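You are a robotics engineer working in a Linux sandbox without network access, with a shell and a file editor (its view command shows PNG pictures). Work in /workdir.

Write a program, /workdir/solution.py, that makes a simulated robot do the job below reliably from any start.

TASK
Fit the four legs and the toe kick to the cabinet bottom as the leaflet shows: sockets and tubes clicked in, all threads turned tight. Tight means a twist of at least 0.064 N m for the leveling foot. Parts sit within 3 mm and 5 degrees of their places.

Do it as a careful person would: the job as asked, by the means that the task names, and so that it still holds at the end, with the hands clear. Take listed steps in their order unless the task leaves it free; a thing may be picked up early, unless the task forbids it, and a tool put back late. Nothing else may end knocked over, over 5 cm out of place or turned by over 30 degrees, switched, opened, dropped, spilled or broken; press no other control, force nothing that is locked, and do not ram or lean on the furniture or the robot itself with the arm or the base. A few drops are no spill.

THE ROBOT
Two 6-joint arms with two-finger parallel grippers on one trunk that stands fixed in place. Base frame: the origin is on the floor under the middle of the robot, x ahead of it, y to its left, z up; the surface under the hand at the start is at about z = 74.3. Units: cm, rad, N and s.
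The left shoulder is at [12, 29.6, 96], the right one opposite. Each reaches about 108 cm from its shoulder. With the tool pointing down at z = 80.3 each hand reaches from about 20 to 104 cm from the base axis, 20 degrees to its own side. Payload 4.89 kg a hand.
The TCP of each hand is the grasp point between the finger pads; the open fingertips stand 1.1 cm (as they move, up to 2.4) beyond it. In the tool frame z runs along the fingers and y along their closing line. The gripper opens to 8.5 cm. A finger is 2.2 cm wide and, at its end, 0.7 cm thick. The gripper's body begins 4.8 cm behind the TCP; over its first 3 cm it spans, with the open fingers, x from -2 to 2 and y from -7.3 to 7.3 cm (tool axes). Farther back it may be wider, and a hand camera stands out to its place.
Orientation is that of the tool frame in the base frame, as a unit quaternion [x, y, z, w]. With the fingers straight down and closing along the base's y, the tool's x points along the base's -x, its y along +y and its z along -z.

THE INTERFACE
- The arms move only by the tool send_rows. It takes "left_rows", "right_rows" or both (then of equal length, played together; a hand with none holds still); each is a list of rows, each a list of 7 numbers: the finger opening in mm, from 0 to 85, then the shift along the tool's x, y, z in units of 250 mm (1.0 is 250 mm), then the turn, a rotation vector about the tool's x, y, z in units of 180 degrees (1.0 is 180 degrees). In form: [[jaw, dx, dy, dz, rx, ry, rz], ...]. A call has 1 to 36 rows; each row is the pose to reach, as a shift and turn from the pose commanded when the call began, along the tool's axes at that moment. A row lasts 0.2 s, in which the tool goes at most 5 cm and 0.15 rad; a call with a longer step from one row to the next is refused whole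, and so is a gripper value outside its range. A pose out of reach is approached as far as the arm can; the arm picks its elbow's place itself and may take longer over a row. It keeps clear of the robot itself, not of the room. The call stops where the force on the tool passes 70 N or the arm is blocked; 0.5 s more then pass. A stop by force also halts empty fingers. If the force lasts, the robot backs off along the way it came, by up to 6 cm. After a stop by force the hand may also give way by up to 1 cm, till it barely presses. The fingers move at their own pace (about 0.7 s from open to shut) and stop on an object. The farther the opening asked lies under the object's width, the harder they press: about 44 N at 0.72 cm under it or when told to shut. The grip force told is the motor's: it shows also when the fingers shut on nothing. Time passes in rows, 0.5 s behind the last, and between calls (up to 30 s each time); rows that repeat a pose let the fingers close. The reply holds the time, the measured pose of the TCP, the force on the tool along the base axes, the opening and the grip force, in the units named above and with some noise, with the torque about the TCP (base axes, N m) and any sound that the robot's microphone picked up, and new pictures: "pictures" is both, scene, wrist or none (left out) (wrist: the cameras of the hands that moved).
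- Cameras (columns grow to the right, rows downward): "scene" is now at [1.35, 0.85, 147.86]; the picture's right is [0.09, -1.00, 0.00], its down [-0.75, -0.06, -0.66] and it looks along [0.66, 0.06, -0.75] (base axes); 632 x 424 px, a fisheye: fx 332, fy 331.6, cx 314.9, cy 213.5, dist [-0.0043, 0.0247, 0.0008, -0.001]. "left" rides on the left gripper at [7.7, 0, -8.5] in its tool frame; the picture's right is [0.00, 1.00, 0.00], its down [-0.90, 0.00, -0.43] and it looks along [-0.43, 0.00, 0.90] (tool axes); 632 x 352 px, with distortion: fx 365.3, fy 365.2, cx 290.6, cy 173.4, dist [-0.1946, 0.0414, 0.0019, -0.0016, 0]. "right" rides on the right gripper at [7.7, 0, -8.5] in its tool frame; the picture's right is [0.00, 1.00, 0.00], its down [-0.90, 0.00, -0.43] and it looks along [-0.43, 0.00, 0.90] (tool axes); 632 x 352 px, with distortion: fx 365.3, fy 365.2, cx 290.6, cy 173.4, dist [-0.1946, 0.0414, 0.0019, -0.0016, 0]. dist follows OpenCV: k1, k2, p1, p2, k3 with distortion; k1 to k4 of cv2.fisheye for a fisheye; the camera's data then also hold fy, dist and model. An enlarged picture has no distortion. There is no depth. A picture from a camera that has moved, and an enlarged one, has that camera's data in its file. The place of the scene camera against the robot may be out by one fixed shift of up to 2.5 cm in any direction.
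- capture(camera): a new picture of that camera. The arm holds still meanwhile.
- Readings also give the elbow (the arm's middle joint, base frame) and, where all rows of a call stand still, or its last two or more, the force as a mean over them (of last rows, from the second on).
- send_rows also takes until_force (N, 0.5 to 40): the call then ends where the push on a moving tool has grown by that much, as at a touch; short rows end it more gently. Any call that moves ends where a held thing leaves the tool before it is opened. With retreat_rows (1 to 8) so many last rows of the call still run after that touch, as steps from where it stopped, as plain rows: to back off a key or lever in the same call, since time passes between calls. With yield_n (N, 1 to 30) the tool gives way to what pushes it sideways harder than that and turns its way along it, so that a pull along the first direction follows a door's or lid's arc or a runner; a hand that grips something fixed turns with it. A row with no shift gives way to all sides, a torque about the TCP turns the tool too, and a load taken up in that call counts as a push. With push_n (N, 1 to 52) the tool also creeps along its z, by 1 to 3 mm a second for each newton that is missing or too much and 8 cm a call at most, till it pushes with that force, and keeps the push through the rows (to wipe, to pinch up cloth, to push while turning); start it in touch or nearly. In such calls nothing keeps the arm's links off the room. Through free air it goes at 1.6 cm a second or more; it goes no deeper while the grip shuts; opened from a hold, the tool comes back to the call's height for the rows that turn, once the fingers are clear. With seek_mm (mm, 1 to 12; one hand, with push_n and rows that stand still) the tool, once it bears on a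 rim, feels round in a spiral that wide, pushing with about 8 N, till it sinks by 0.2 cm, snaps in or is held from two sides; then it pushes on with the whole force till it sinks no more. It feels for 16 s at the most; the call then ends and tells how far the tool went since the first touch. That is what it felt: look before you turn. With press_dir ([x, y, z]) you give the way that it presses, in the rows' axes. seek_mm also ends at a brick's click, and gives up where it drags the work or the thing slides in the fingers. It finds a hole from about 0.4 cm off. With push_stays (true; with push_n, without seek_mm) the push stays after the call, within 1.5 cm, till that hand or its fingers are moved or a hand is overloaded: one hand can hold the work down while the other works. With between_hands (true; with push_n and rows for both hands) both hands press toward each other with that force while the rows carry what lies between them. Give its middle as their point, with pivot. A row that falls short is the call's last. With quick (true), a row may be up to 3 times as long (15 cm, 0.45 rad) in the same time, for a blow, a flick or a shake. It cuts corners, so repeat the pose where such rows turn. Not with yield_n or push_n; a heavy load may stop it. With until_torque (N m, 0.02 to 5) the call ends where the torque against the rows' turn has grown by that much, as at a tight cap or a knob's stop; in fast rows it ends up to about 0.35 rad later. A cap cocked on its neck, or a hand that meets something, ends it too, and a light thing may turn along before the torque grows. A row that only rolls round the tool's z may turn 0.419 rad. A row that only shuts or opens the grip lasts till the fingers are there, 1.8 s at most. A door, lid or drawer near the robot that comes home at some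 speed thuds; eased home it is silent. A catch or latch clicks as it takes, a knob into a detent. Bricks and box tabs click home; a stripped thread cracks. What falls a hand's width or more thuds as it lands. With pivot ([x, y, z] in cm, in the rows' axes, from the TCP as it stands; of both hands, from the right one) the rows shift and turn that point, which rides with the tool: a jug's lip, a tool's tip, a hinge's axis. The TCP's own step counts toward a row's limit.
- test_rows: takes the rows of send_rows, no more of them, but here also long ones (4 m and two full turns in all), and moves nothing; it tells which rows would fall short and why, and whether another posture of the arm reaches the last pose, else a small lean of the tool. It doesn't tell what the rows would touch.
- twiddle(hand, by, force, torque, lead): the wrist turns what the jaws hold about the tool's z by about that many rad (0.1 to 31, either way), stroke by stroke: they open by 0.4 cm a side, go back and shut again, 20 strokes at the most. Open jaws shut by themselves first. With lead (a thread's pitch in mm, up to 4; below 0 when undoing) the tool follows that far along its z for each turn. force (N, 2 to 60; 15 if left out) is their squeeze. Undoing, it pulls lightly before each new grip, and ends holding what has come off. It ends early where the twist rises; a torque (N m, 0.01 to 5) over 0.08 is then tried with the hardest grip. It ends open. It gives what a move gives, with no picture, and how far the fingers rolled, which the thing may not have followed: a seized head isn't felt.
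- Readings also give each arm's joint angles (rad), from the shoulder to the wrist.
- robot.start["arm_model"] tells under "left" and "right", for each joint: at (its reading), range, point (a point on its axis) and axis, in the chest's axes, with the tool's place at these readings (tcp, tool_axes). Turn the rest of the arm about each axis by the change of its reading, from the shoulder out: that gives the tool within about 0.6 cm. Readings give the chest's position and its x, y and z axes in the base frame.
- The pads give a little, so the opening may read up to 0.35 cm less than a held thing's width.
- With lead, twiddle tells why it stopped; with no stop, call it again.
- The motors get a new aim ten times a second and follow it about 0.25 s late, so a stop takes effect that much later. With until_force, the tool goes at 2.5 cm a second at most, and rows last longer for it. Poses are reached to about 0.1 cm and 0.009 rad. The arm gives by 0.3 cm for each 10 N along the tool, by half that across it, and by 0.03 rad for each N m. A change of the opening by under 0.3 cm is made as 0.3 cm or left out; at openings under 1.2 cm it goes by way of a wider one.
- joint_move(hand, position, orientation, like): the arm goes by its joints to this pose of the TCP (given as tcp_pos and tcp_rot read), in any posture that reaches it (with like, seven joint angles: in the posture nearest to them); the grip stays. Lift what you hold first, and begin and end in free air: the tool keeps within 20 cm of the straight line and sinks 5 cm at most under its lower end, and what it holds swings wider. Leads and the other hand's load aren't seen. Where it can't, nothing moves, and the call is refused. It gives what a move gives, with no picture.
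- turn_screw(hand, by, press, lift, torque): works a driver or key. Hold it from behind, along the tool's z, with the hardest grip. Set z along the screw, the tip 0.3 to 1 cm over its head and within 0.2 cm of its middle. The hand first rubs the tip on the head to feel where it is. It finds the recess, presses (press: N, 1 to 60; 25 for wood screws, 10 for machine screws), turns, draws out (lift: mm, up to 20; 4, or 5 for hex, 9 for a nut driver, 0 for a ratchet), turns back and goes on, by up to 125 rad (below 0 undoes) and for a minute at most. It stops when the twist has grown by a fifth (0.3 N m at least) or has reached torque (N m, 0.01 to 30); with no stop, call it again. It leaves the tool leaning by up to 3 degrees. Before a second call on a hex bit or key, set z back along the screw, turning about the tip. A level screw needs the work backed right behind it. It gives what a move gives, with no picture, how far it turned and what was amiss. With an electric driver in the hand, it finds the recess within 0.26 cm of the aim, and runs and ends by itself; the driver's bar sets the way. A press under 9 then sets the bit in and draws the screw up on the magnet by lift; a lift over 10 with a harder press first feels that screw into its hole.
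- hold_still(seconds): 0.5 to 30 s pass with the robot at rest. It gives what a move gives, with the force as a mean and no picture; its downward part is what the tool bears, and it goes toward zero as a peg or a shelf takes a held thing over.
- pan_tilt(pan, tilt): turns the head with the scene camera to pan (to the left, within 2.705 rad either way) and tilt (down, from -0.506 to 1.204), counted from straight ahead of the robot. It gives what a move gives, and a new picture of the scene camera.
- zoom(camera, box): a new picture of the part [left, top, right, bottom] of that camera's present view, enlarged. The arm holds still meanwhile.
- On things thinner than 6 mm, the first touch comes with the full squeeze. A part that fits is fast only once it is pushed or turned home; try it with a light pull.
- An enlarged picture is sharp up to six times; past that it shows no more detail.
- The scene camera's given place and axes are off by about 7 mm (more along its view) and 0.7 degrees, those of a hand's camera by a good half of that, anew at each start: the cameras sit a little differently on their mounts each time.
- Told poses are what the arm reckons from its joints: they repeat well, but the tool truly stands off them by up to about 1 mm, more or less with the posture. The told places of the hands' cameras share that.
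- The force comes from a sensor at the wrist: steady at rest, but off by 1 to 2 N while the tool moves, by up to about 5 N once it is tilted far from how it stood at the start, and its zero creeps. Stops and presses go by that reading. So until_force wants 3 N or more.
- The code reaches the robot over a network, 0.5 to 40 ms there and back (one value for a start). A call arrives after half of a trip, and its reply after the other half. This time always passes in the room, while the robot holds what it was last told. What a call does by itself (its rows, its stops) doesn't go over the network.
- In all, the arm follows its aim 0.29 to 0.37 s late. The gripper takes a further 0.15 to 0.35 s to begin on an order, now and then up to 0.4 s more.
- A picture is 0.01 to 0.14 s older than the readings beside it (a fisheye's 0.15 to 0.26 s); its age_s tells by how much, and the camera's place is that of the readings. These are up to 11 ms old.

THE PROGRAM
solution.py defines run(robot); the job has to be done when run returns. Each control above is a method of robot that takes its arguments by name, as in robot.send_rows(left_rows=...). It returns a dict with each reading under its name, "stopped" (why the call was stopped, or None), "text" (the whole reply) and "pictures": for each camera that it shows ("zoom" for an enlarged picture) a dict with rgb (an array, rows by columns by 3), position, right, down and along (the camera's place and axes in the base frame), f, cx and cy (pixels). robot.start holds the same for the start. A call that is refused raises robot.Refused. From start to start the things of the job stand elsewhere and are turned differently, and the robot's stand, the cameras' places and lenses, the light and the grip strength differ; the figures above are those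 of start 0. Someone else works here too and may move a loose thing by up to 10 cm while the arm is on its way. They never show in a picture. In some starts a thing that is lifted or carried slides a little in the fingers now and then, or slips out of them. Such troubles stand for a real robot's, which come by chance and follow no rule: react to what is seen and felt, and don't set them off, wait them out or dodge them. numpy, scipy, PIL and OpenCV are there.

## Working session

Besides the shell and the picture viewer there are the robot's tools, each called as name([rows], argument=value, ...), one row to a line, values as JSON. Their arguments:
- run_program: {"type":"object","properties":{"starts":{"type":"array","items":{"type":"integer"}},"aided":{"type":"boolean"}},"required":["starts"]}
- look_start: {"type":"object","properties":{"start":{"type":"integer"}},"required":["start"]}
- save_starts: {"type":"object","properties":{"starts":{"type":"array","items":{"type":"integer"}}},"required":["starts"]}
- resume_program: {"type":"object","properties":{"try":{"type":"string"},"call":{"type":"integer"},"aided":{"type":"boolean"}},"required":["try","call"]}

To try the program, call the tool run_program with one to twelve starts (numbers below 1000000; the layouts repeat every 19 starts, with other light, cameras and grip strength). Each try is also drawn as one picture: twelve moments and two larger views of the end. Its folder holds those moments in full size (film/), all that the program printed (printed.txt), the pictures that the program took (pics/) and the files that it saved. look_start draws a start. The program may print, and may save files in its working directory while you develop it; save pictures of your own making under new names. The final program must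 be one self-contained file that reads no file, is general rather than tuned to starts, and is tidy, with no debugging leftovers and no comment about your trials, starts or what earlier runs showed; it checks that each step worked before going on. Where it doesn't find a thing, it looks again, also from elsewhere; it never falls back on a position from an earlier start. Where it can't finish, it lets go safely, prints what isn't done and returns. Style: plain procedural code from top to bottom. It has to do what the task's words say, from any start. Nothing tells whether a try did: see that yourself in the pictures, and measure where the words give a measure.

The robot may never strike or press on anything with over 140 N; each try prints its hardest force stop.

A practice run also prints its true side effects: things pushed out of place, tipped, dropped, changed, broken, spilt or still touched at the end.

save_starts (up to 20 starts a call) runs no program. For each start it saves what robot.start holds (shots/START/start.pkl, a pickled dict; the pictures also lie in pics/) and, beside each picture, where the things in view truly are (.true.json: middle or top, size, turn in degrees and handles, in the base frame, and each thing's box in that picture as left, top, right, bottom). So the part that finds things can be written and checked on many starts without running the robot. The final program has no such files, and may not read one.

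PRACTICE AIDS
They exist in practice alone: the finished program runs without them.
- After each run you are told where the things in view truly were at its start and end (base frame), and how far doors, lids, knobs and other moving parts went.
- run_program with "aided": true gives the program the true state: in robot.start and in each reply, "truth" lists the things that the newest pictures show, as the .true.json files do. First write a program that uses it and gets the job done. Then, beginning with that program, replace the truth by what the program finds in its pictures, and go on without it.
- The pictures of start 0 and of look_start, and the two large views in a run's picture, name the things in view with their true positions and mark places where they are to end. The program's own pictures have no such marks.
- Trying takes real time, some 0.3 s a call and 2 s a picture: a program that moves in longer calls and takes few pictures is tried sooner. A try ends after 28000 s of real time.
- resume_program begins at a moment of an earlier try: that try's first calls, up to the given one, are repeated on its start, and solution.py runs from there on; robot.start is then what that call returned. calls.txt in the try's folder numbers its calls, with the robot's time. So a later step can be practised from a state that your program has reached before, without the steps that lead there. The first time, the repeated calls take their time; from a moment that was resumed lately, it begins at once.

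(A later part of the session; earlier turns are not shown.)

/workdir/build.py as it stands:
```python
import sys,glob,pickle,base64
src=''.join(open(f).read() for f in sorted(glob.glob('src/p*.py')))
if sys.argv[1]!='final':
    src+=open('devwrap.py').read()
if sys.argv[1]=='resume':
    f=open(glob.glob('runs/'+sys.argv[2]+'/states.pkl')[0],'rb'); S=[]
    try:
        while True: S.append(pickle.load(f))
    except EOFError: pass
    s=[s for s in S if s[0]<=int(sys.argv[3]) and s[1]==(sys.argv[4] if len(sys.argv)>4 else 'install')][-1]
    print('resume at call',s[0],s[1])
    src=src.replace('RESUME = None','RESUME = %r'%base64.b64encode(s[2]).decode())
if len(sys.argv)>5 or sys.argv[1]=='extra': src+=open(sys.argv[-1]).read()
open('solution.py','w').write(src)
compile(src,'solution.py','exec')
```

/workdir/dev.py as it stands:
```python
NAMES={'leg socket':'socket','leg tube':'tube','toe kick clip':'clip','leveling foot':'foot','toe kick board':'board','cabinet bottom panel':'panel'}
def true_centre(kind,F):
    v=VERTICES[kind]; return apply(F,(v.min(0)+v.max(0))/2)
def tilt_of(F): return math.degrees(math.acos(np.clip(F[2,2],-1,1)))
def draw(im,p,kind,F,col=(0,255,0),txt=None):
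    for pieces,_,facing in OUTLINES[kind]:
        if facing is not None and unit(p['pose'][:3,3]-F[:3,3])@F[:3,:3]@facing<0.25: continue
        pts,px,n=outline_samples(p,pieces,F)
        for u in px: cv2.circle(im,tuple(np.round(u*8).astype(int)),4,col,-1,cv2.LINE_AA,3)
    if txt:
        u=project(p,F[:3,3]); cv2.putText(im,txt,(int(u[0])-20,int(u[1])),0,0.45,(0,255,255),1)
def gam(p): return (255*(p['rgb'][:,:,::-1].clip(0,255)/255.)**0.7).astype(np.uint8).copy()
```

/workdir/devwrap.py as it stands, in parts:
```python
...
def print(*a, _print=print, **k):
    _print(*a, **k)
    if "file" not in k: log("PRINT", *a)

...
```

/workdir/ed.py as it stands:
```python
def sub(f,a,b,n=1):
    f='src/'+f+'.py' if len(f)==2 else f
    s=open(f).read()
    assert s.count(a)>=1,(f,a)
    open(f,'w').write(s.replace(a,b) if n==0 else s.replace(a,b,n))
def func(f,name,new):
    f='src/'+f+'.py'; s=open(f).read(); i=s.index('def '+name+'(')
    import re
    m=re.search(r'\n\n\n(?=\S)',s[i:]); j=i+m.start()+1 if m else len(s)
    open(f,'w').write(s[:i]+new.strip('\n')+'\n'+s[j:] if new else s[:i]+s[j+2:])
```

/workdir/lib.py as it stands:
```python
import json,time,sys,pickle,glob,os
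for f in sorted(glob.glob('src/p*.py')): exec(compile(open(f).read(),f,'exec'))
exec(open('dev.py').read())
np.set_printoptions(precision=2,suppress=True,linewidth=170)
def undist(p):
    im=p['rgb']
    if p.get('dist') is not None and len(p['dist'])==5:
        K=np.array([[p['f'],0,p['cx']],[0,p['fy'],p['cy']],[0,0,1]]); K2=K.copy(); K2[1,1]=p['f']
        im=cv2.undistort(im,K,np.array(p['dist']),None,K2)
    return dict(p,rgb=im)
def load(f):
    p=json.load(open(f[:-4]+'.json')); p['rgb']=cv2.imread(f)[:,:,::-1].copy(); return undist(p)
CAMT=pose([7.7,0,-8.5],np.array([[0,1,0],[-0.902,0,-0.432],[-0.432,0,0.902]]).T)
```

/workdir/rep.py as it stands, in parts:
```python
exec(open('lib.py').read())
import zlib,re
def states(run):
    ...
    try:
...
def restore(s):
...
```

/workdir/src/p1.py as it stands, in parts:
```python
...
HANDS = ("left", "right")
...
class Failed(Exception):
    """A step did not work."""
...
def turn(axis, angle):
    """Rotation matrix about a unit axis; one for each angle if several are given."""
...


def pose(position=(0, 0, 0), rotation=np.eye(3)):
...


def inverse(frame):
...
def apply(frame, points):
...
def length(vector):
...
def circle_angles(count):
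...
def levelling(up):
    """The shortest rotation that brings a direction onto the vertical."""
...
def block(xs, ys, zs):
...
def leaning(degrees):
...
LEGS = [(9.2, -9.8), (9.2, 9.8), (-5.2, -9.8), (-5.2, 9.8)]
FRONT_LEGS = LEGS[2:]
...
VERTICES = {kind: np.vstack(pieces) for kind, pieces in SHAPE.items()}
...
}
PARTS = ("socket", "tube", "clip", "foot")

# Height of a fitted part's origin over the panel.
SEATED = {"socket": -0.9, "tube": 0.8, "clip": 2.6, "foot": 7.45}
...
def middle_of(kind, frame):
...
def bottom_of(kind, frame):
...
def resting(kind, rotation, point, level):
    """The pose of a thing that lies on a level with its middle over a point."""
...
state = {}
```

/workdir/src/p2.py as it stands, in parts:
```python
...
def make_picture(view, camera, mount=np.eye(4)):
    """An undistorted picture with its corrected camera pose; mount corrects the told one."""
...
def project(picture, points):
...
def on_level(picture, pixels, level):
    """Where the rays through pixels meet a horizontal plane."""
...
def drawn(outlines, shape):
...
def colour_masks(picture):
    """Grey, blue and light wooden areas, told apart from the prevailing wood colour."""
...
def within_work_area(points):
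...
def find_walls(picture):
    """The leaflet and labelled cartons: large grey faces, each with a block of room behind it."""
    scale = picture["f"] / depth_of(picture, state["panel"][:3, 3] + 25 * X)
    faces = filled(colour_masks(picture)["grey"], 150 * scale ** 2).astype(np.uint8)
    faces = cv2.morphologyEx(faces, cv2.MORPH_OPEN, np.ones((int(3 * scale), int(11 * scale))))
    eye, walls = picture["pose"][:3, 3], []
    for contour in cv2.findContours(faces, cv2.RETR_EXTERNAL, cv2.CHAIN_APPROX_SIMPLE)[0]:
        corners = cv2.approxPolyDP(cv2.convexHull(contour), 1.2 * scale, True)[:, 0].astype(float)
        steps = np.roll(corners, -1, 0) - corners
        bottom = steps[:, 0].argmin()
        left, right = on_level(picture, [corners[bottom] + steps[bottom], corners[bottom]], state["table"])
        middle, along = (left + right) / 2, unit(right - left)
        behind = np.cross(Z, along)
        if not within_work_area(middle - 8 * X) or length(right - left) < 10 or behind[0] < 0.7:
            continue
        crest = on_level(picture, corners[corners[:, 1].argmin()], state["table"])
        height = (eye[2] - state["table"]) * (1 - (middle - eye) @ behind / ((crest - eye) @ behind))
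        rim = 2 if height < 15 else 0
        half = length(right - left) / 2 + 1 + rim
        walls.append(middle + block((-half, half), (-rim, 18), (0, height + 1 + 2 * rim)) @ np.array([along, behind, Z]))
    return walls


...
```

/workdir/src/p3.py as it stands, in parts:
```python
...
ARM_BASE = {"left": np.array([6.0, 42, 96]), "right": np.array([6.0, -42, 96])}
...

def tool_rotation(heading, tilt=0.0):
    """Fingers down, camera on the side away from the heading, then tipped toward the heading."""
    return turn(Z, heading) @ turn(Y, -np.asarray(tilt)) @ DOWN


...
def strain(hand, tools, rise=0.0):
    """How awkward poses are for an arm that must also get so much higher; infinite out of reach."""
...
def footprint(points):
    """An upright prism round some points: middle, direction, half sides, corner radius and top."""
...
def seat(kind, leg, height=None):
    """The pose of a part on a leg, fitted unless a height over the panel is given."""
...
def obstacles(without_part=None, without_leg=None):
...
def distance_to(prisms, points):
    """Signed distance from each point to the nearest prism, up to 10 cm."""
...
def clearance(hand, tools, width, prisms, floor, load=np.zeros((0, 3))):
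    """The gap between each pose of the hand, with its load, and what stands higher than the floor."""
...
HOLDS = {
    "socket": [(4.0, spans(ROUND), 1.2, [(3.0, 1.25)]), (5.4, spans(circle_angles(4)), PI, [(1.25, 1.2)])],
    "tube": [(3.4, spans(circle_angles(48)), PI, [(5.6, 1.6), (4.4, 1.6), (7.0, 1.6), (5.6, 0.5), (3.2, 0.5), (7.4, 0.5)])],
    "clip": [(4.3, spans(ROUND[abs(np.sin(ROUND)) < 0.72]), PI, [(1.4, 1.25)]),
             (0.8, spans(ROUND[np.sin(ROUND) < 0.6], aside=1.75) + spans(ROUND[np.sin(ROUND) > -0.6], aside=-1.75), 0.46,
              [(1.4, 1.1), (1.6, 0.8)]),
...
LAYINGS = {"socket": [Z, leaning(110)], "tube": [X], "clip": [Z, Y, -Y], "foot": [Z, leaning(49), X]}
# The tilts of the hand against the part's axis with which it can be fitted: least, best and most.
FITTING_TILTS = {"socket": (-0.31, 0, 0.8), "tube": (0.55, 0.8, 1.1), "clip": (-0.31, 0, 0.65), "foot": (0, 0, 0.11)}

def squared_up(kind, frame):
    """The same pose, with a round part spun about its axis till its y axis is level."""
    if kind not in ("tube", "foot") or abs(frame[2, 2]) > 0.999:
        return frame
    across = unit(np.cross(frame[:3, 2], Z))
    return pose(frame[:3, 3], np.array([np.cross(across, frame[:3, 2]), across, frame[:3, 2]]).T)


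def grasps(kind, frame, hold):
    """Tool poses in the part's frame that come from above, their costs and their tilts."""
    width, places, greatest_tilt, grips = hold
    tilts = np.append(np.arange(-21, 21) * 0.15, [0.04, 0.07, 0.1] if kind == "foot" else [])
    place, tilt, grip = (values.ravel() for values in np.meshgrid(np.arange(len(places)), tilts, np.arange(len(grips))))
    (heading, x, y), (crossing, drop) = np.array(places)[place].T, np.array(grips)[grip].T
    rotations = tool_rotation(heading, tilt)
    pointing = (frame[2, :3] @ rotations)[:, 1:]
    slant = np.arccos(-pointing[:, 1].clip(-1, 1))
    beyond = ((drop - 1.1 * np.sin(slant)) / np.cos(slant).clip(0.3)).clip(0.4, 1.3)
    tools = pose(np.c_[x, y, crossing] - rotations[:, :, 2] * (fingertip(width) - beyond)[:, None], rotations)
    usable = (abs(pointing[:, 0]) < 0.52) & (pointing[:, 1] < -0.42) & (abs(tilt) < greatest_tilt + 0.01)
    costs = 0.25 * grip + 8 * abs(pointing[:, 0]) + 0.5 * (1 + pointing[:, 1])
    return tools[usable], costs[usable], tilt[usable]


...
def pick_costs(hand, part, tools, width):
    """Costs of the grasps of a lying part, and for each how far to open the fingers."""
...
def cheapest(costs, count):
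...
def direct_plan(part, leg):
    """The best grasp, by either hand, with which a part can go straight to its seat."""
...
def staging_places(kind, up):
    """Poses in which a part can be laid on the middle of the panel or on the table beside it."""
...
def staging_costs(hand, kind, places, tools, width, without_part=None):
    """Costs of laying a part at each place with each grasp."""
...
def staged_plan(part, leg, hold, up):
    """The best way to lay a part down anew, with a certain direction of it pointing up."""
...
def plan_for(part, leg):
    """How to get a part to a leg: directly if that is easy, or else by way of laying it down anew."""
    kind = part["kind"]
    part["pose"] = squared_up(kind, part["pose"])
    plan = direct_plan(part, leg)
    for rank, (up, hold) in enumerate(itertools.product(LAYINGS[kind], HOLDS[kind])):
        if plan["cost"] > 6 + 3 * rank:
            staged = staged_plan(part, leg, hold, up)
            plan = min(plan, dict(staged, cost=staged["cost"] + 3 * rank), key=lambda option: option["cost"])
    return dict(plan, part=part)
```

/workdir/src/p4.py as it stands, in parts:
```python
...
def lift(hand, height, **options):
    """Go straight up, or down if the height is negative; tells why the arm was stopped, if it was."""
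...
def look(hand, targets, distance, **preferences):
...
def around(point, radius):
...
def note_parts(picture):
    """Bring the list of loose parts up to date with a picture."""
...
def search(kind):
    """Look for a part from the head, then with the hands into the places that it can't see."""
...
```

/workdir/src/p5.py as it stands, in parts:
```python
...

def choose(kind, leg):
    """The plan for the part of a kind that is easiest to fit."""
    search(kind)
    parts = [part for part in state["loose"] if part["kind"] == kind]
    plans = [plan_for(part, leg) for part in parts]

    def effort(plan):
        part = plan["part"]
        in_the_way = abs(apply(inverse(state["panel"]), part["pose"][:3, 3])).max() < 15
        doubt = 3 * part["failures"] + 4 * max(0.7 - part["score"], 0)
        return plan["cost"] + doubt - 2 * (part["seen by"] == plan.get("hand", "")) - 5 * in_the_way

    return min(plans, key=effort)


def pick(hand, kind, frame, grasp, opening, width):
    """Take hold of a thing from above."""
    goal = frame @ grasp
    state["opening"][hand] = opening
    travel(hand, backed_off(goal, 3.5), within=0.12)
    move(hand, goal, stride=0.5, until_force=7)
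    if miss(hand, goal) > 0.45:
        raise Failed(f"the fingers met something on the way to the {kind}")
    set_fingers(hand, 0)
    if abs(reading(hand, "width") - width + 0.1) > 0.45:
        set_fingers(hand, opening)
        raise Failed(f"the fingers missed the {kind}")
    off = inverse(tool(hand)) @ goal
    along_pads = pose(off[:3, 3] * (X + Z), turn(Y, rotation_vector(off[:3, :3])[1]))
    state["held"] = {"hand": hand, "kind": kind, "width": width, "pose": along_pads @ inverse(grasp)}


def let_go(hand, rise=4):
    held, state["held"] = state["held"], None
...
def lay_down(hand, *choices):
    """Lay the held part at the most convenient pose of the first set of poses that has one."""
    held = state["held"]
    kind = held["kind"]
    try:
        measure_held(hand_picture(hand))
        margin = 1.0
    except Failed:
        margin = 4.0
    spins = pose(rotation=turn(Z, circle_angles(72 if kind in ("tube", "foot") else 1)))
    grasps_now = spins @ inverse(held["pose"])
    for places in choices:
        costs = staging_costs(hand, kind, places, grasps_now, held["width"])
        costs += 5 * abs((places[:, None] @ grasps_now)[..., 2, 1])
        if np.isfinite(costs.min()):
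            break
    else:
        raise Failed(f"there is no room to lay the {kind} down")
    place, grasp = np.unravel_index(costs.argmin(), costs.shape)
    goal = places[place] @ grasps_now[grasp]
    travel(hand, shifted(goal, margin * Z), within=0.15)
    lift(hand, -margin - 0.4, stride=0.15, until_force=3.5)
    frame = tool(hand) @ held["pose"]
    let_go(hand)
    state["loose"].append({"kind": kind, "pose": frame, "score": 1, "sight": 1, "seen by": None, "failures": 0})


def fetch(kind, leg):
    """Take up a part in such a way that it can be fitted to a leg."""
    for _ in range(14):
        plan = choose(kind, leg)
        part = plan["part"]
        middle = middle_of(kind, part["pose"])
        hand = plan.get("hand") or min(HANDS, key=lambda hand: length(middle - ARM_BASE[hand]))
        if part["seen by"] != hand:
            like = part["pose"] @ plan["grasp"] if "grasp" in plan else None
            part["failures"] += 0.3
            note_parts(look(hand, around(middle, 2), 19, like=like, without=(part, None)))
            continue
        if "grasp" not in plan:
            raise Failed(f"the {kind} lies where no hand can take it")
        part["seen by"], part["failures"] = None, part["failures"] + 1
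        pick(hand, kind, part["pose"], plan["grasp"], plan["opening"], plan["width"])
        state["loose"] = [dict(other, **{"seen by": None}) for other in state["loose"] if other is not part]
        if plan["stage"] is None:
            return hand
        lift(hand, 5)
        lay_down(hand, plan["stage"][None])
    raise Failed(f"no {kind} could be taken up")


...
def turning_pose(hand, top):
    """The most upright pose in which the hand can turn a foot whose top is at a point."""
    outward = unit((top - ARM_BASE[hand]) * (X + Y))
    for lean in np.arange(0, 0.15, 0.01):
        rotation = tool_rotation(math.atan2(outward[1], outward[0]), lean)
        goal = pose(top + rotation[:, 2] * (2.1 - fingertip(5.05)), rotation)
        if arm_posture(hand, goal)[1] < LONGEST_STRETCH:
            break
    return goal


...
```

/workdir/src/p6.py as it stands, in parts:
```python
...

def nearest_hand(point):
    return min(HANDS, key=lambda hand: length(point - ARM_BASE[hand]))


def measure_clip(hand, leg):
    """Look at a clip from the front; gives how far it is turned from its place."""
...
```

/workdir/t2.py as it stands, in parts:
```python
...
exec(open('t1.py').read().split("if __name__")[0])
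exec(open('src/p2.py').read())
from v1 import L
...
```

```bash
cd /workdir && python3 - <<'E'
from ed import *
sub('p2','''        if not within_work_area(middle - 8 * X) or length(right - left) < 10 or behind[0] < 0.7:
            continue
''','''        light = np.median(colour_masks(picture)["light"][drawn([corners], faces.shape) > 0])
        placed = within_work_area(middle - 8 * X) and middle[0] > state["room"][0, 3] + 12 and behind[0] > 0.7
        if light < 1.05 or length(right - left) < 10 or not placed:
            continue
''')
sub('p2','large grey faces','large whitish faces')
E
python3 t22.py | cut -c1-12,60-; grep "saw scene foot" runs/016_start4/dev.txt | head -8; python3 st.py 016 | tail -40
```

```text
015_start1  77 1.94] [[32.0, 43.0], [28.0, -7.0]]
015_start12 9 1.99] [[32.0, 43.0], [25.0, 6.0]]
015_start7   2.02] [[32.0, 43.0], [22.0, -4.0]]
015_start9   1.94] [[32.0, 43.0], [22.0, 1.0]]
016_start10 1 1.99] [[32.0, 44.0], [24.0, 4.0]]
016_start12  2. ] [[33.0, 43.0], [25.0, 6.0]]
016_start17 8 1.64] [ 24. -11.] light[1.8  1.99] [[33.0, 43.0], [27.0, -1.0]]
016_start3  85 2.04] [[33.0, 43.0], [26.0, -1.0]]
016_start4   1.69] [ 25. -10.] light[1.86 2.04] [[32.0, 43.0], [26.0, 5.0]]
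016_start7   2.02] [[32.0, 43.0], [22.0, -4.0]]
[35 t63]   saw scene foot 1.08 s1.00 [ 58.38 -21.94  75.72] err[-0.02 -0.04  0.02] tilt0/0 yaw-4.3/18.0
[35 t63]   saw scene foot 0.85 s1.00 [78.91 -7.87 76.51] err[ 0.01 -0.07  0.01] tilt90/90 yaw-16.8/87.0
[35 t63]   saw scene foot 1.10 s1.00 [ 70.04 -23.9   75.72] err[ 0.04 -0.1   0.02] tilt0/0 yaw0.5/-177.0
[35 t63]   saw scene foot 1.07 s1.00 [ 68.39 -37.55  75.72] err[-0.01 -0.05  0.02] tilt0/0 yaw1.1/-67.0
[35 t63]   saw scene foot 0.66 s1.00 [106.68  -4.2   76.51] err[27.78  3.6   0.01] tilt90/90 yaw29.0/87.0
[35 t63]   saw scene foot 0.94 s1.00 [78.86 -7.91 76.51] err[-0.04 -0.11  0.01] tilt90/90 yaw145.7/87.0
[35 t63]   saw scene foot 0.64 s1.00 [106.89  -4.23  76.51] err[27.99  3.57  0.01] tilt90/90 yaw-96.5/87.0
[119 t263]   saw scene foot 1.07 s1.00 [ 58.37 -21.94  75.72] err[-0.03 -0.04  0.02] tilt0/0 yaw1.2/18.0
('hand', 'clip') 28 score [0.66 0.71 0.82] err [0.1  0.2  0.21] tilt err>12: 0
('hand', 'foot') 41 score [0.79 0.88 1.09] err [0.06 0.14 0.16] tilt err>12: 0
('hand', 'socket') 35 score [0.76 0.82 0.91] err [0.13 0.26 0.3 ] tilt err>12: 0
('hand', 'tube') 46 score [0.58 0.63 0.78] err [0.11 0.21 0.27] tilt err>12: 0
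('scene', 'clip') 33 score [0.51 0.52 0.9 ] err [0.15 1.47 1.49] tilt err>12: 0
('scene', 'foot') 151 score [0.63 0.64 1.06] err [0.12 0.24 0.26] tilt err>12: 0
('scene', 'socket') 57 score [0.77 0.84 0.92] err [0.14 0.22 0.24] tilt err>12: 0
('scene', 'tube') 82 score [0.55 0.62 0.7 ] err [0.09 0.3  0.38] tilt err>12: 0
016_start3 36 scene foot 0.66 [96, -9, 77] 90
016_start4 35 scene foot 0.66 [107, -4, 77] 90
```

```bash
cd /workdir && cat > t22.py <<'E'
exec(open('rep.py').read())
ims=[]
for run,n in (('016_start4',35),('016_start3',36)):
    S=states(run); restore([s for s in S if s[1]=='install'][0])
    f=sorted(glob.glob(f'runs/{run}/pics/*zoom.png'))[5]
    p=make_picture(load(f),'scene',state['mount']['scene']); im=gam(p)
    for w in state['walls']: cv2.polylines(im,[cv2.convexHull(project(p,w).astype(np.int32))],True,(0,0,255))
    for q in state['loose']: draw(im,p,q['kind'],q['pose'])
    ims.append(im)
cv2.imwrite('tmp/a.png',np.hstack(ims))
E
python3 t22.py
```

```text
(no output)
```

View /workdir/tmp/a.png

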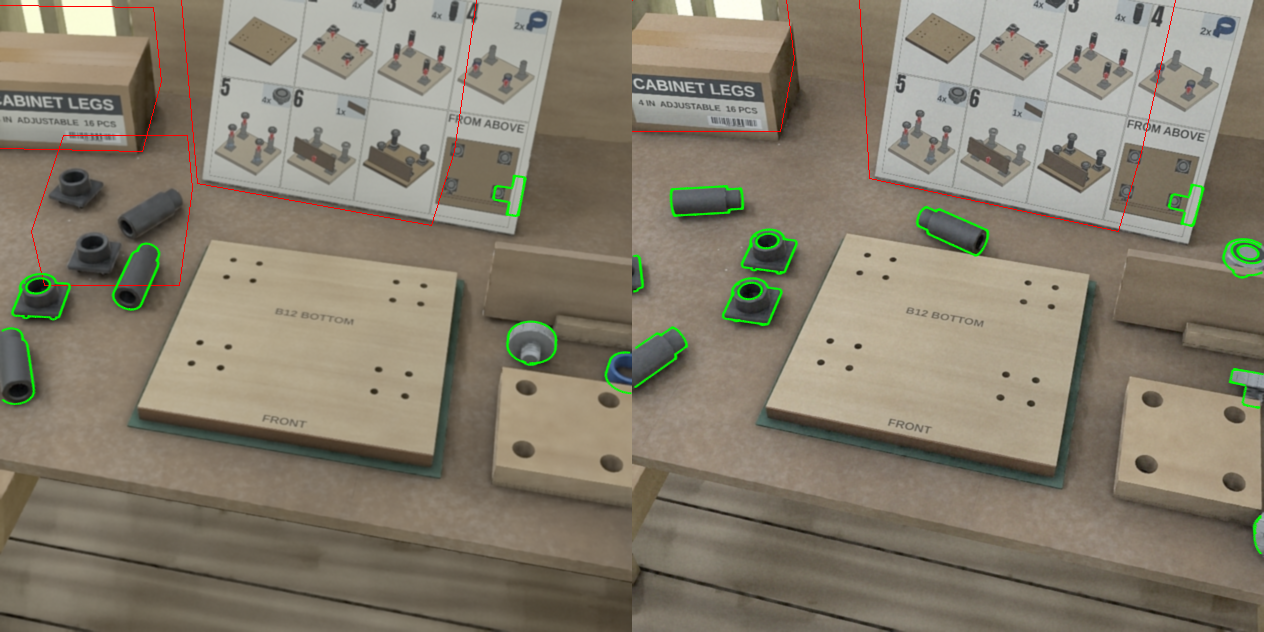

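```bash
cd /workdir && python3 - <<'E'
from ed import *
s=open('src/p2.py').read()
i=s.index('        crest = on_level('); j=s.index('    return walls')
s=s[:i]+'''        rays = on_level(picture, corners, state["table"]) - eye
        axes = np.array([along, behind, Z])
        face = (eye + rays * ((middle - eye) @ behind / (rays @ behind))[:, None] - middle) @ axes.T
        (first, _, _), (last, _, height) = face.min(0), face.max(0)
        rim = 2 if height < 15 else 0
        walls.append(middle + block((first - 1.5 - rim, last + 1.5 + rim), (-rim, 18), (0, height + 1 + 2 * rim)) @ axes)
'''+s[j:]
open('src/p2.py','w').write(s)
E
cat > t22.py <<'E'
exec(open('rep.py').read())
ims=[]
for run in ('016_start4','016_start3','016_start7','016_start10','016_start12','016_start17','015_start1','015_start9'):
    S=states(run); restore([s for s in S if s[1]=='install'][0]); state['room']=state['panel']
    fs=sorted(glob.glob(f'runs/{run}/pics/*zoom.png'))
    state['walls']=find_walls(make_picture(load(fs[2]),'scene',state['mount']['scene']))
    p=make_picture(load(fs[2]),'scene',state['mount']['scene']); im=gam(p)
    for w in state['walls']: cv2.polylines(im,[cv2.convexHull(project(p,w).astype(np.int32))],True,(0,0,255))
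    print(run,[((w[[0,4]]-state['panel'][:3,3])[:,:2].round(1).tolist(),w[:,2].max().round()) for w in state['walls']])
    ims.append(im[140:360,110:530])
cv2.imwrite('tmp/a.png',np.vstack([np.hstack(ims[i:i+3]) for i in (0,3,5)]))
E
python3 t22.py
```

```text
016_start4 [([[29.5, 55.6], [34.0, 30.3]], np.float64(86.0)), ([[27.9, 21.4], [24.1, -23.2]], np.float64(108.0))]
016_start3 [([[29.3, 55.8], [35.5, 31.2]], np.float64(86.0)), ([[27.8, 16.7], [24.2, -27.9]], np.float64(109.0))]
016_start7 [([[31.1, 56.1], [33.0, 29.6]], np.float64(86.0)), ([[23.2, 13.2], [19.5, -31.3]], np.float64(107.0))]
016_start10 [([[32.1, 56.8], [32.1, 29.7]], np.float64(86.0)), ([[24.1, 26.7], [24.4, -18.3]], np.float64(107.0))]
016_start12 [([[32.3, 56.6], [33.5, 29.8]], np.float64(86.0)), ([[25.4, 28.8], [25.4, -16.2]], np.float64(107.0))]
016_start17 [([[32.0, 56.8], [33.1, 29.7]], np.float64(86.0)), ([[30.1, 21.0], [24.0, -23.7]], np.float64(107.0))]
015_start1 [([[30.5, 55.7], [34.0, 30.1]], np.float64(86.0)), ([[27.0, 15.8], [29.2, -29.4]], np.float64(107.0))]
015_start9 [([[29.8, 55.6], [33.8, 30.2]], np.float64(86.0)), ([[24.1, 12.0], [16.8, -31.8]], np.float64(108.0))]
```

View /workdir/tmp/a.png

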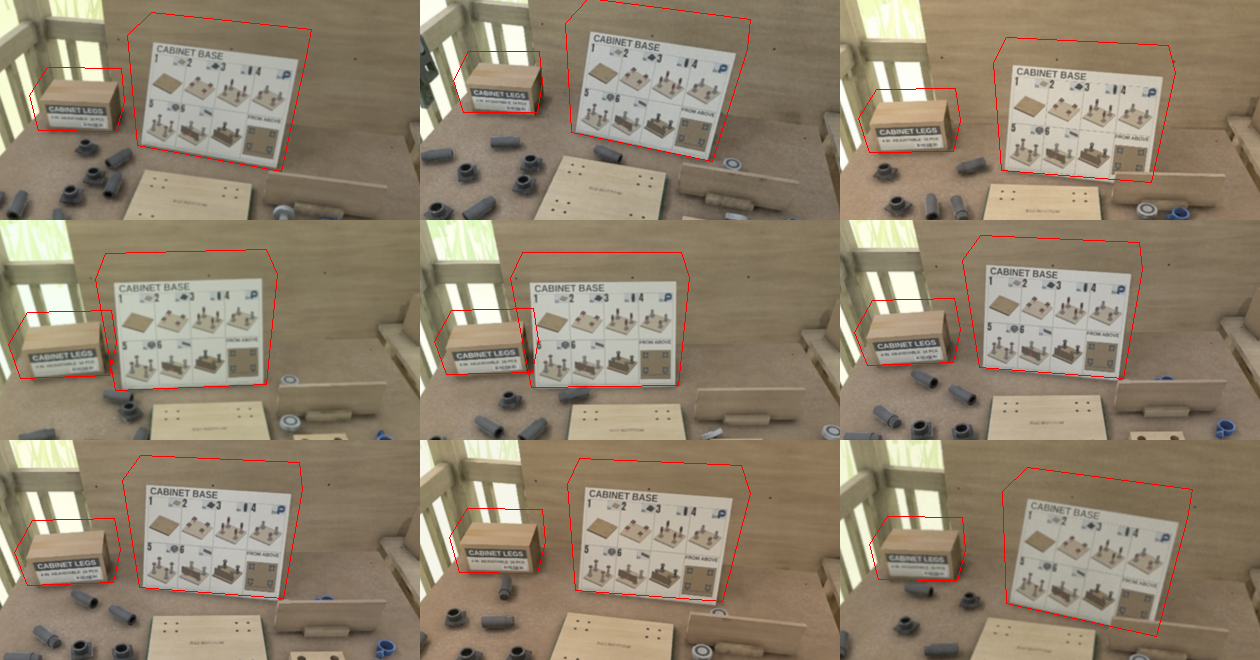

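```bash
cd /workdir && python3 - <<'E'
from ed import *
func('p5','choose','''
def choose(kind, leg):
    """The plan for the part of a kind that is easiest to fit, or for a part that is in the way of all."""
    search(kind)

    def effort(plan):
        part = plan["part"]
        on_panel = abs(apply(inverse(state["panel"]), part["pose"][:3, 3])).max() < 15
        doubt = 3 * part["failures"] + 4 * max(0.7 - part["score"], 0)
        return plan["cost"] + doubt - 2 * (part["seen by"] == plan.get("hand", "")) - 5 * on_panel

    wanted = [part for part in state["loose"] if part["kind"] == kind]
    plans = [plan_for(part, leg) for part in wanted]
    if all("grasp" not in plan for plan in plans):
        plans += [dict(staged_plan(other, leg, HOLDS[other["kind"]][0], LAYINGS[other["kind"]][0]), part=other)
                  for other in state["loose"] if other["kind"] != kind
                  and any(length(other["pose"][:3, 3] - part["pose"][:3, 3]) < 12 for part in wanted)]
    return min(plans, key=effort)


def forget(part):
    state["loose"] = [dict(other, **{"seen by": None}) for other in state["loose"] if other is not part]


def inspect(hand, part, like):
    """Look at a part from near by, from up to three places; forget it if it is never seen."""
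    targets = around(middle_of(part["kind"], part["pose"]), 2)
    for distance, aside in ((19, 0), (24, -6), (24, 6)):
        note_parts(look(hand, targets, distance, like=like, asides=(aside,), without=(part, None)))
        if all(other is not part for other in state["loose"]):
            return
    forget(part)
''')
func('p5','fetch','''
def fetch(kind, leg):
    """Take up a part in such a way that it can be fitted to a leg."""
    for _ in range(14):
        plan = choose(kind, leg)
        part = plan["part"]
        hand = plan.get("hand") or nearest_hand(part["pose"][:3, 3])
        if part["seen by"] != hand:
            part["failures"] += 0.3
            inspect(hand, part, part["pose"] @ plan["grasp"] if "grasp" in plan else None)
            continue
        if "grasp" not in plan:
            raise Failed(f"the {kind} lies where no hand can take it")
        part["seen by"], part["failures"] = None, part["failures"] + 1
        pick(hand, part["kind"], part["pose"], plan["grasp"], plan["opening"], plan["width"])
        forget(part)
        if plan["stage"] is None:
            return hand
        lift(hand, 5)
        lay_down(hand, plan["stage"][None])
    raise Failed(f"no {kind} could be taken up")
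''')
func('p6','nearest_hand','')
sub('p3','def tool_rotation(','''def nearest_hand(point):
    return min(HANDS, key=lambda hand: length(point - ARM_BASE[hand]))


def tool_rotation(''')
E
cat > t23.py <<'E'
exec(open('lib.py').read())
def build(rng):
    P=np.array([rng.choice([61.5,66.5,71.5,76.5,81.5]),rng.choice([-4,1,6,11,16]),76.1])
    state.clear(); state.update(table=74.,room=pose(P),panel=pose(P),holder=pose(P+[-7.6,-27.6,0.4]),loose=[],fitted={},held=None)
    state['board']=state['stand']=pose(P+[9.4,-32.5,-1.6])
    state['walls']=[apply(pose(P+[rng.uniform(21,28),rng.uniform(-10,6),0],turn(Z,rng.uniform(-.15,.15))),block((0,18),(-22.5,22.5),[31])),
                    apply(pose(P+[32,43,0],turn(Z,rng.uniform(0,.2))),block((0,20),(-13,13),[10]))]
    fixed=obstacles()
    for kind,n in (('socket',4),('tube',4),('clip',2),('foot',4)):
        while n:
            c=np.array([rng.uniform(-20,24),rng.uniform(-1,53) if kind in('socket','tube') else rng.uniform(-53,-14),0])+P
            c[2]=74.5
            up=X if kind=='tube' else [Z,Z,Z,Z,Z,Z,Z,leaning(49),leaning(49),X][rng.integers(10)] if kind=='foot' else Z
            F=resting(kind,turn(Z,rng.uniform(0,7))@levelling(up),c,74)
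            V=apply(F,VERTICES[kind]); V[:,2]=74.5
            if distance_to(fixed,V).min()<1.0 or distance_to(fixed,c[None])[0]<3.4: continue
            if any(length((middle_of(p['kind'],p['pose'])-c)[:2])<7 or distance_to(np.array([footprint(apply(p['pose'],VERTICES[p['kind']]))]),V).min()<1 for p in state['loose']): continue
            state['loose'].append({'kind':kind,'pose':F,'score':1,'failures':0,'seen by':None}); n-=1
def trial(n):
    build(np.random.default_rng(n)); s=''; t0=time.time()
    for kind,legs in (("socket", LEGS), ("tube", LEGS), ("clip", FRONT_LEGS),("foot", LEGS)):
        for leg in legs:
            while True:
                pl=choose(kind,leg); part=pl['part']
                where=str((middle_of(part['kind'],part['pose'])-state['panel'][:3,3])[:2].round().astype(int))+'t%d'%round(tilt_of(part['pose']))
                if part['kind']==kind: break
                s+=' CLEAR:'+part['kind']+where; part['pose']=pl['stage']
            if 'grasp' not in pl:
                s+=' NONE:'+kind+where; pickle.dump((state,kind,leg),open(f'tmp/none{n}{kind}.pkl','wb'))
            elif pl['cost']>14 or pl['width']!=HOLDS[kind][0][0]: s+=' %s%s:%.0f/w%.1f'%(kind,where,pl['cost'],pl['width'])
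            state['loose']=[p for p in state['loose'] if p is not part]
            state['fitted'][kind,leg]=pose([*leg,SEATED[kind]])
    print(n,state['panel'][:2,3],s,'%.0fs'%(time.time()-t0),flush=True)
if __name__=='__main__':
    for n in range(int(sys.argv[1]),int(sys.argv[2])): trial(n)
E
export OMP_NUM_THREADS=1 OPENBLAS_NUM_THREADS=1; (timeout 560 python3 t23.py 0 40 > tmp/pl_a.txt 2>&1 &  timeout 560 python3 t23.py 40 80 > tmp/pl_b.txt 2>&1; wait); cat tmp/pl_a.txt tmp/pl_b.txt | grep -c .; cat tmp/pl_a.txt tmp/pl_b.txt | grep ":"
```

```text
80
0 [81.5 11. ]  foot[-19 -19]t0:19/w5.0 29s
7 [81.5 11. ]  foot[-19 -28]t0:19/w5.0 33s
15 [81.5 11. ]  clip[ 18 -17]t0:9/w0.8 foot[ -9 -41]t0:19/w5.0 23s
26 [81.5  6. ]  foot[  8 -51]t90:14/w5.0 19s
32 [81.5 -4. ]  NONE:tube[21 14]t90 10s
39 [81.5  6. ]  NONE:foot[ 20 -25]t49 15s
52 [81.5 11. ]  foot[ 14 -47]t0:19/w5.0 19s
60 [61.5  1. ]  NONE:foot[ 19 -20]t49 8s
71 [81.5  1. ]  NONE:tube[20  4]t90 6s
```

```bash
cd /workdir && cat > t24.py <<'E'
exec(open('t23.py').read().split("if __name__")[0])
for f in sorted(glob.glob('tmp/none*.pkl')):
    st,kind,leg=pickle.load(open(f,'rb')); state.clear(); state.update(st); P=state['panel'][:3,3]
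    part=[p for p in state['loose'] if p['kind']==kind][0]
    print(f,leg,middle_of(kind,part['pose'])-P,'axis',part['pose'][:3,2],'wall',(state['walls'][0][[0,1]]-P)[:,:2].ravel())
    tools,costs,tilts=grasps(kind,part['pose'],HOLDS[kind][0])
    for hand in HANDS:
        G=part['pose']@tools; ok=np.isfinite(np.maximum(strain(hand,G),strain(hand,G,4.5)))
        if ok.any():
            g=clearance(hand,G[ok],HOLDS[kind][0][0]+0.7,obstacles(part),74); i=g.argmax()
            print('   ',hand,ok.sum(),'best gap %.2f'%g[i],G[ok][i][:3,2],G[ok][i][:3,0])
        else: print('   ',hand,'unreachable')
build(np.random.default_rng(0))
state['loose']=[p for p in state['loose'] if p['kind']=='foot']
for kind,legs in (("socket", LEGS), ("tube", LEGS), ("clip", FRONT_LEGS)):
    for leg in legs: state['fitted'][kind,leg]=pose([*leg,SEATED[kind]])
for leg in LEGS:
    pl=choose('foot',leg); print(leg,pl['cost'],pl['hand'],pl['part']['pose'][:3,3],pl['stage'] is not None and pl['stage'][:3,3])
    if pl['cost']>15:
        for place in staging_places('foot',Z)[::12]:
            print('  ',place[:3,3],direct_plan({'kind':'foot','pose':place},leg)['cost'],[staging_costs(h,'foot',place[None],grasps('foot',place,HOLDS['foot'][0])[0],5.05).min() for h in HANDS])
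    state['loose']=[p for p in state['loose'] if p is not pl['part']]; state['fitted']['foot',leg]=pose([*leg,SEATED['foot']])
E
python3 t24.py
```

```text
tmp/none32tube.pkl (-5.2, 9.8) [20.96 13.7  -0.4 ] axis [0.35 0.94 0.  ] wall [ 23.81 -26.43  26.2   18.5 ]
    left 76 best gap 1.88 [ 0.44 -0.24 -0.86] [ 0.38  0.92 -0.06]
    right unreachable
tmp/none39foot.pkl (-5.2, 9.8) [ 19.54 -25.13  -0.42] axis [0.74 0.13 0.66] wall [ 23.47 -30.29  26.08  14.64]
    left unreachable
    right 60 best gap -0.85 [ 0.62 -0.15 -0.77] [-0.79 -0.12 -0.6 ]
tmp/none60foot.pkl (-5.2, 9.8) [ 18.91 -19.62  -0.42] axis [-0.45  0.61  0.66] wall [ 24.49 -31.38  17.89  13.13]
    left 166 best gap -0.65 [ 0.31 -0.42 -0.85] [ 0.51 -0.68  0.53]
    right 320 best gap -0.34 [ 0.16  0.6  -0.78] [-0.43  0.76  0.5 ]
tmp/none71tube.pkl (-5.2, 9.8) [19.91  3.97 -0.4 ] axis [-0.01  1.    0.  ] wall [ 25.6  -20.31  23.78  24.66]
    left 160 best gap 0.79 [ 0.36 -0.36 -0.86] [ 0.13  0.93 -0.33]
    right unreachable
(9.2, -9.8) 18.541425256386866 left [62.15 -8.32 74.  ] [83.5 11.  76.1]
   [74.5 11.  76.1] inf [np.float64(0.3900483319197389), np.float64(0.39359105992527355)]
   [83.5 11.  76.1] inf [np.float64(0.29007234287017575), np.float64(0.2943140720092387)]
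   [73.5 41.  74. ] inf [np.float64(0.8726215958573459), np.float64(1.4731546408545997)]
   [ 73.5 -35.   74. ] inf [np.float64(inf), np.float64(inf)]
(9.2, 9.8) 4.495075402910569 right [ 74.99 -36.15  74.55] [74.5 11.  76.1]
(-5.2, -9.8) 4.600699243967716 right [ 83.52 -11.05  74.55] [74.5 11.  76.1]
(-5.2, 9.8) 5.620147741213573 right [ 95.3  -32.61  74.55] [74.5 11.  76.1]
```

```bash
cd /workdir && python3 - <<'E'
from ed import *
sub('p2','''        rim = 2 if height < 15 else 0
        walls.append(middle + block((first - 1.5 - rim, last + 1.5 + rim), (-rim, 18), (0, height + 1 + 2 * rim)) @ axes)
''','''        if height < 15:
            walls.append(middle + block((first - 3.5, last + 3.5), (-2, 18), (0, height + 5)) @ axes)
        else:
            walls += [middle + block((first - 1.5, last + 1.5), (back, 18), (0, top)) @ axes
                      for back, top in ((0, 8), (1.7, 15), (3.2, height + 1))]
''')
sub('p2','"""The leaflet and labelled cartons: large whitish faces, each with a block of room behind it."""','"""Blocks of room behind large whitish faces: the labels of cartons, and the leaflet, which leans back."""')
sub('p3','"foot": (0, 0, 0.11)}','"foot": (0, 0, 0.21)}')
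sub('p3','[0.04, 0.07, 0.1] if kind == "foot"','[0.04, 0.07, 0.1, 0.125, 0.175, 0.2] if kind == "foot"')
sub('p1','PARTS = ("socket", "tube", "clip", "foot")\n','PARTS = ("socket", "tube", "clip", "foot")\nROUND_PARTS = ("tube", "foot")\n')
sub('p3','if kind not in ("tube", "foot") or','if kind not in ROUND_PARTS or')
func('p3','staged_plan','''
def spins(kind):
    """The turns about its axis that leave a part the same."""
    return pose(rotation=turn(Z, circle_angles(72 if kind in ROUND_PARTS else 1)))


def staged_plan(part, leg, hold, up, taken_as=None):
    """The best way to lay a part down anew, with a certain direction of it pointing up.

    With taken_as, the part is gripped as if it lay in that pose.
    """
    kind, width = part["kind"], hold[0]
    taken_as = part["pose"] if taken_as is None else taken_as
    tools, costs, _ = grasps(kind, taken_as, hold)
    tools = inverse(part["pose"]) @ taken_as @ tools
    places, options = staging_places(kind, up), []
    for hand in HANDS:
        picking, openings = pick_costs(hand, part, tools, width)
        good = cheapest(picking + costs, 80)
        if len(good):
            spun = spins(kind)[:, None] @ tools[good]
            upright = spun[(3 * abs(spun[..., :3, 1] @ up) + spun[..., :3, 2] @ up).argmin(0), np.arange(len(good))]
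            totals = staging_costs(hand, kind, places, upright, width, part) + (picking + costs)[good]
            options += [{"cost": row.min() + 3, "hand": hand, "grasp": tools[choice], "opening": openings[choice], "width": width,
                         "stage": place} for place, row, choice in zip(places, totals, good[totals.argmin(1)])]
    plan = {"cost": np.inf}
    for option in sorted(options, key=lambda option: option["cost"]):
        if option["cost"] + 1.5 >= plan["cost"]:
            break
        option["cost"] += min(direct_plan({"kind": kind, "pose": option["stage"]}, leg)["cost"], 15)
        plan = min(plan, option, key=lambda option: option["cost"])
    return plan
''')
sub('p3','''    return dict(plan, part=part)''','''    if "grasp" not in plan and kind == "foot":
        head = apply(part["pose"], 2.7 * Z)
        upright = resting(kind, np.eye(3), head, bottom_of(kind, part["pose"]))
        plan = staged_plan(part, leg, HOLDS[kind][0], part["pose"][2, :3], taken_as=upright)
    return dict(plan, part=part)''')
sub('p5','''    spins = pose(rotation=turn(Z, circle_angles(72 if kind in ("tube", "foot") else 1)))
    grasps_now = spins @ inverse(held["pose"])''','''    grasps_now = spins(kind) @ inverse(held["pose"])''')
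sub('p5','''        on_panel = abs(apply(inverse(state["panel"]), part["pose"][:3, 3])).max() < 15
''','''        x, y, _ = apply(inverse(state["panel"]), part["pose"][:3, 3])
        on_or_behind_panel = x > -15 and abs(y) < 16
''')
sub('p5','5 * on_panel','5 * on_or_behind_panel')
sub('p5','np.arange(0, 0.15, 0.01)','np.arange(0, 0.2, 0.01)')
sub('t23.py','''[apply(pose(P+[rng.uniform(21,28),rng.uniform(-10,6),0],turn(Z,rng.uniform(-.15,.15))),block((0,18),(-22.5,22.5),[31])),''','''[apply(W,block((b,18),(-22.5,22.5),[t-2.1])) for W in [pose(P+[rng.uniform(21,28),rng.uniform(-10,6),0],turn(Z,rng.uniform(-.15,.15)))] for b,t in ((0,8),(1.7,15),(3.2,33))]+[''')
E
rm tmp/none*; export OMP_NUM_THREADS=1 OPENBLAS_NUM_THREADS=1; python3 - <<'E'
exec(open('t23.py').read().split("if __name__")[0])
for n in (0,7,15,26,32,39,52,60,71): trial(n)
for P in ((81.5,11),(81.5,6),(81.5,16),(81.5,-4),(86.5,11),(86.5,1)):
    state['panel']=state['room']=pose([*P,76.1])
    print(P,[min(round(math.acos(-turning_pose(h,seat('foot',leg,z)[:3,3])[2,2]),2) for h in HANDS) for leg in LEGS[:2] for z in (12.0,)])
E
```

```text
0 [81.5 11. ]  17s
7 [81.5 11. ]  19s
15 [81.5 11. ]  clip[ 18 -17]t0:9/w0.8 21s
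26 [81.5  6. ]  32s
32 [81.5 -4. ]  15s
39 [81.5  6. ]  26s
52 [81.5 11. ]  15s
60 [61.5  1. ]  12s
71 [81.5  1. ]  6s
(81.5, 11) [0.13, 0.0]
(81.5, 6) [0.09, 0.0]
(81.5, 16) [0.05, 0.0]
(81.5, -4) [0.0, 0.06]
(86.5, 11) [0.19, 0.06]
(86.5, 1) [0.19, 0.17]
```

```bash
cd /workdir && python3 build.py dev && export OMP_NUM_THREADS=1 OPENBLAS_NUM_THREADS=1 && (nohup nice -n 19 python3 t23.py 80 200 > tmp/pl_c.txt 2>&1 &)
```

```text
(no output)
```

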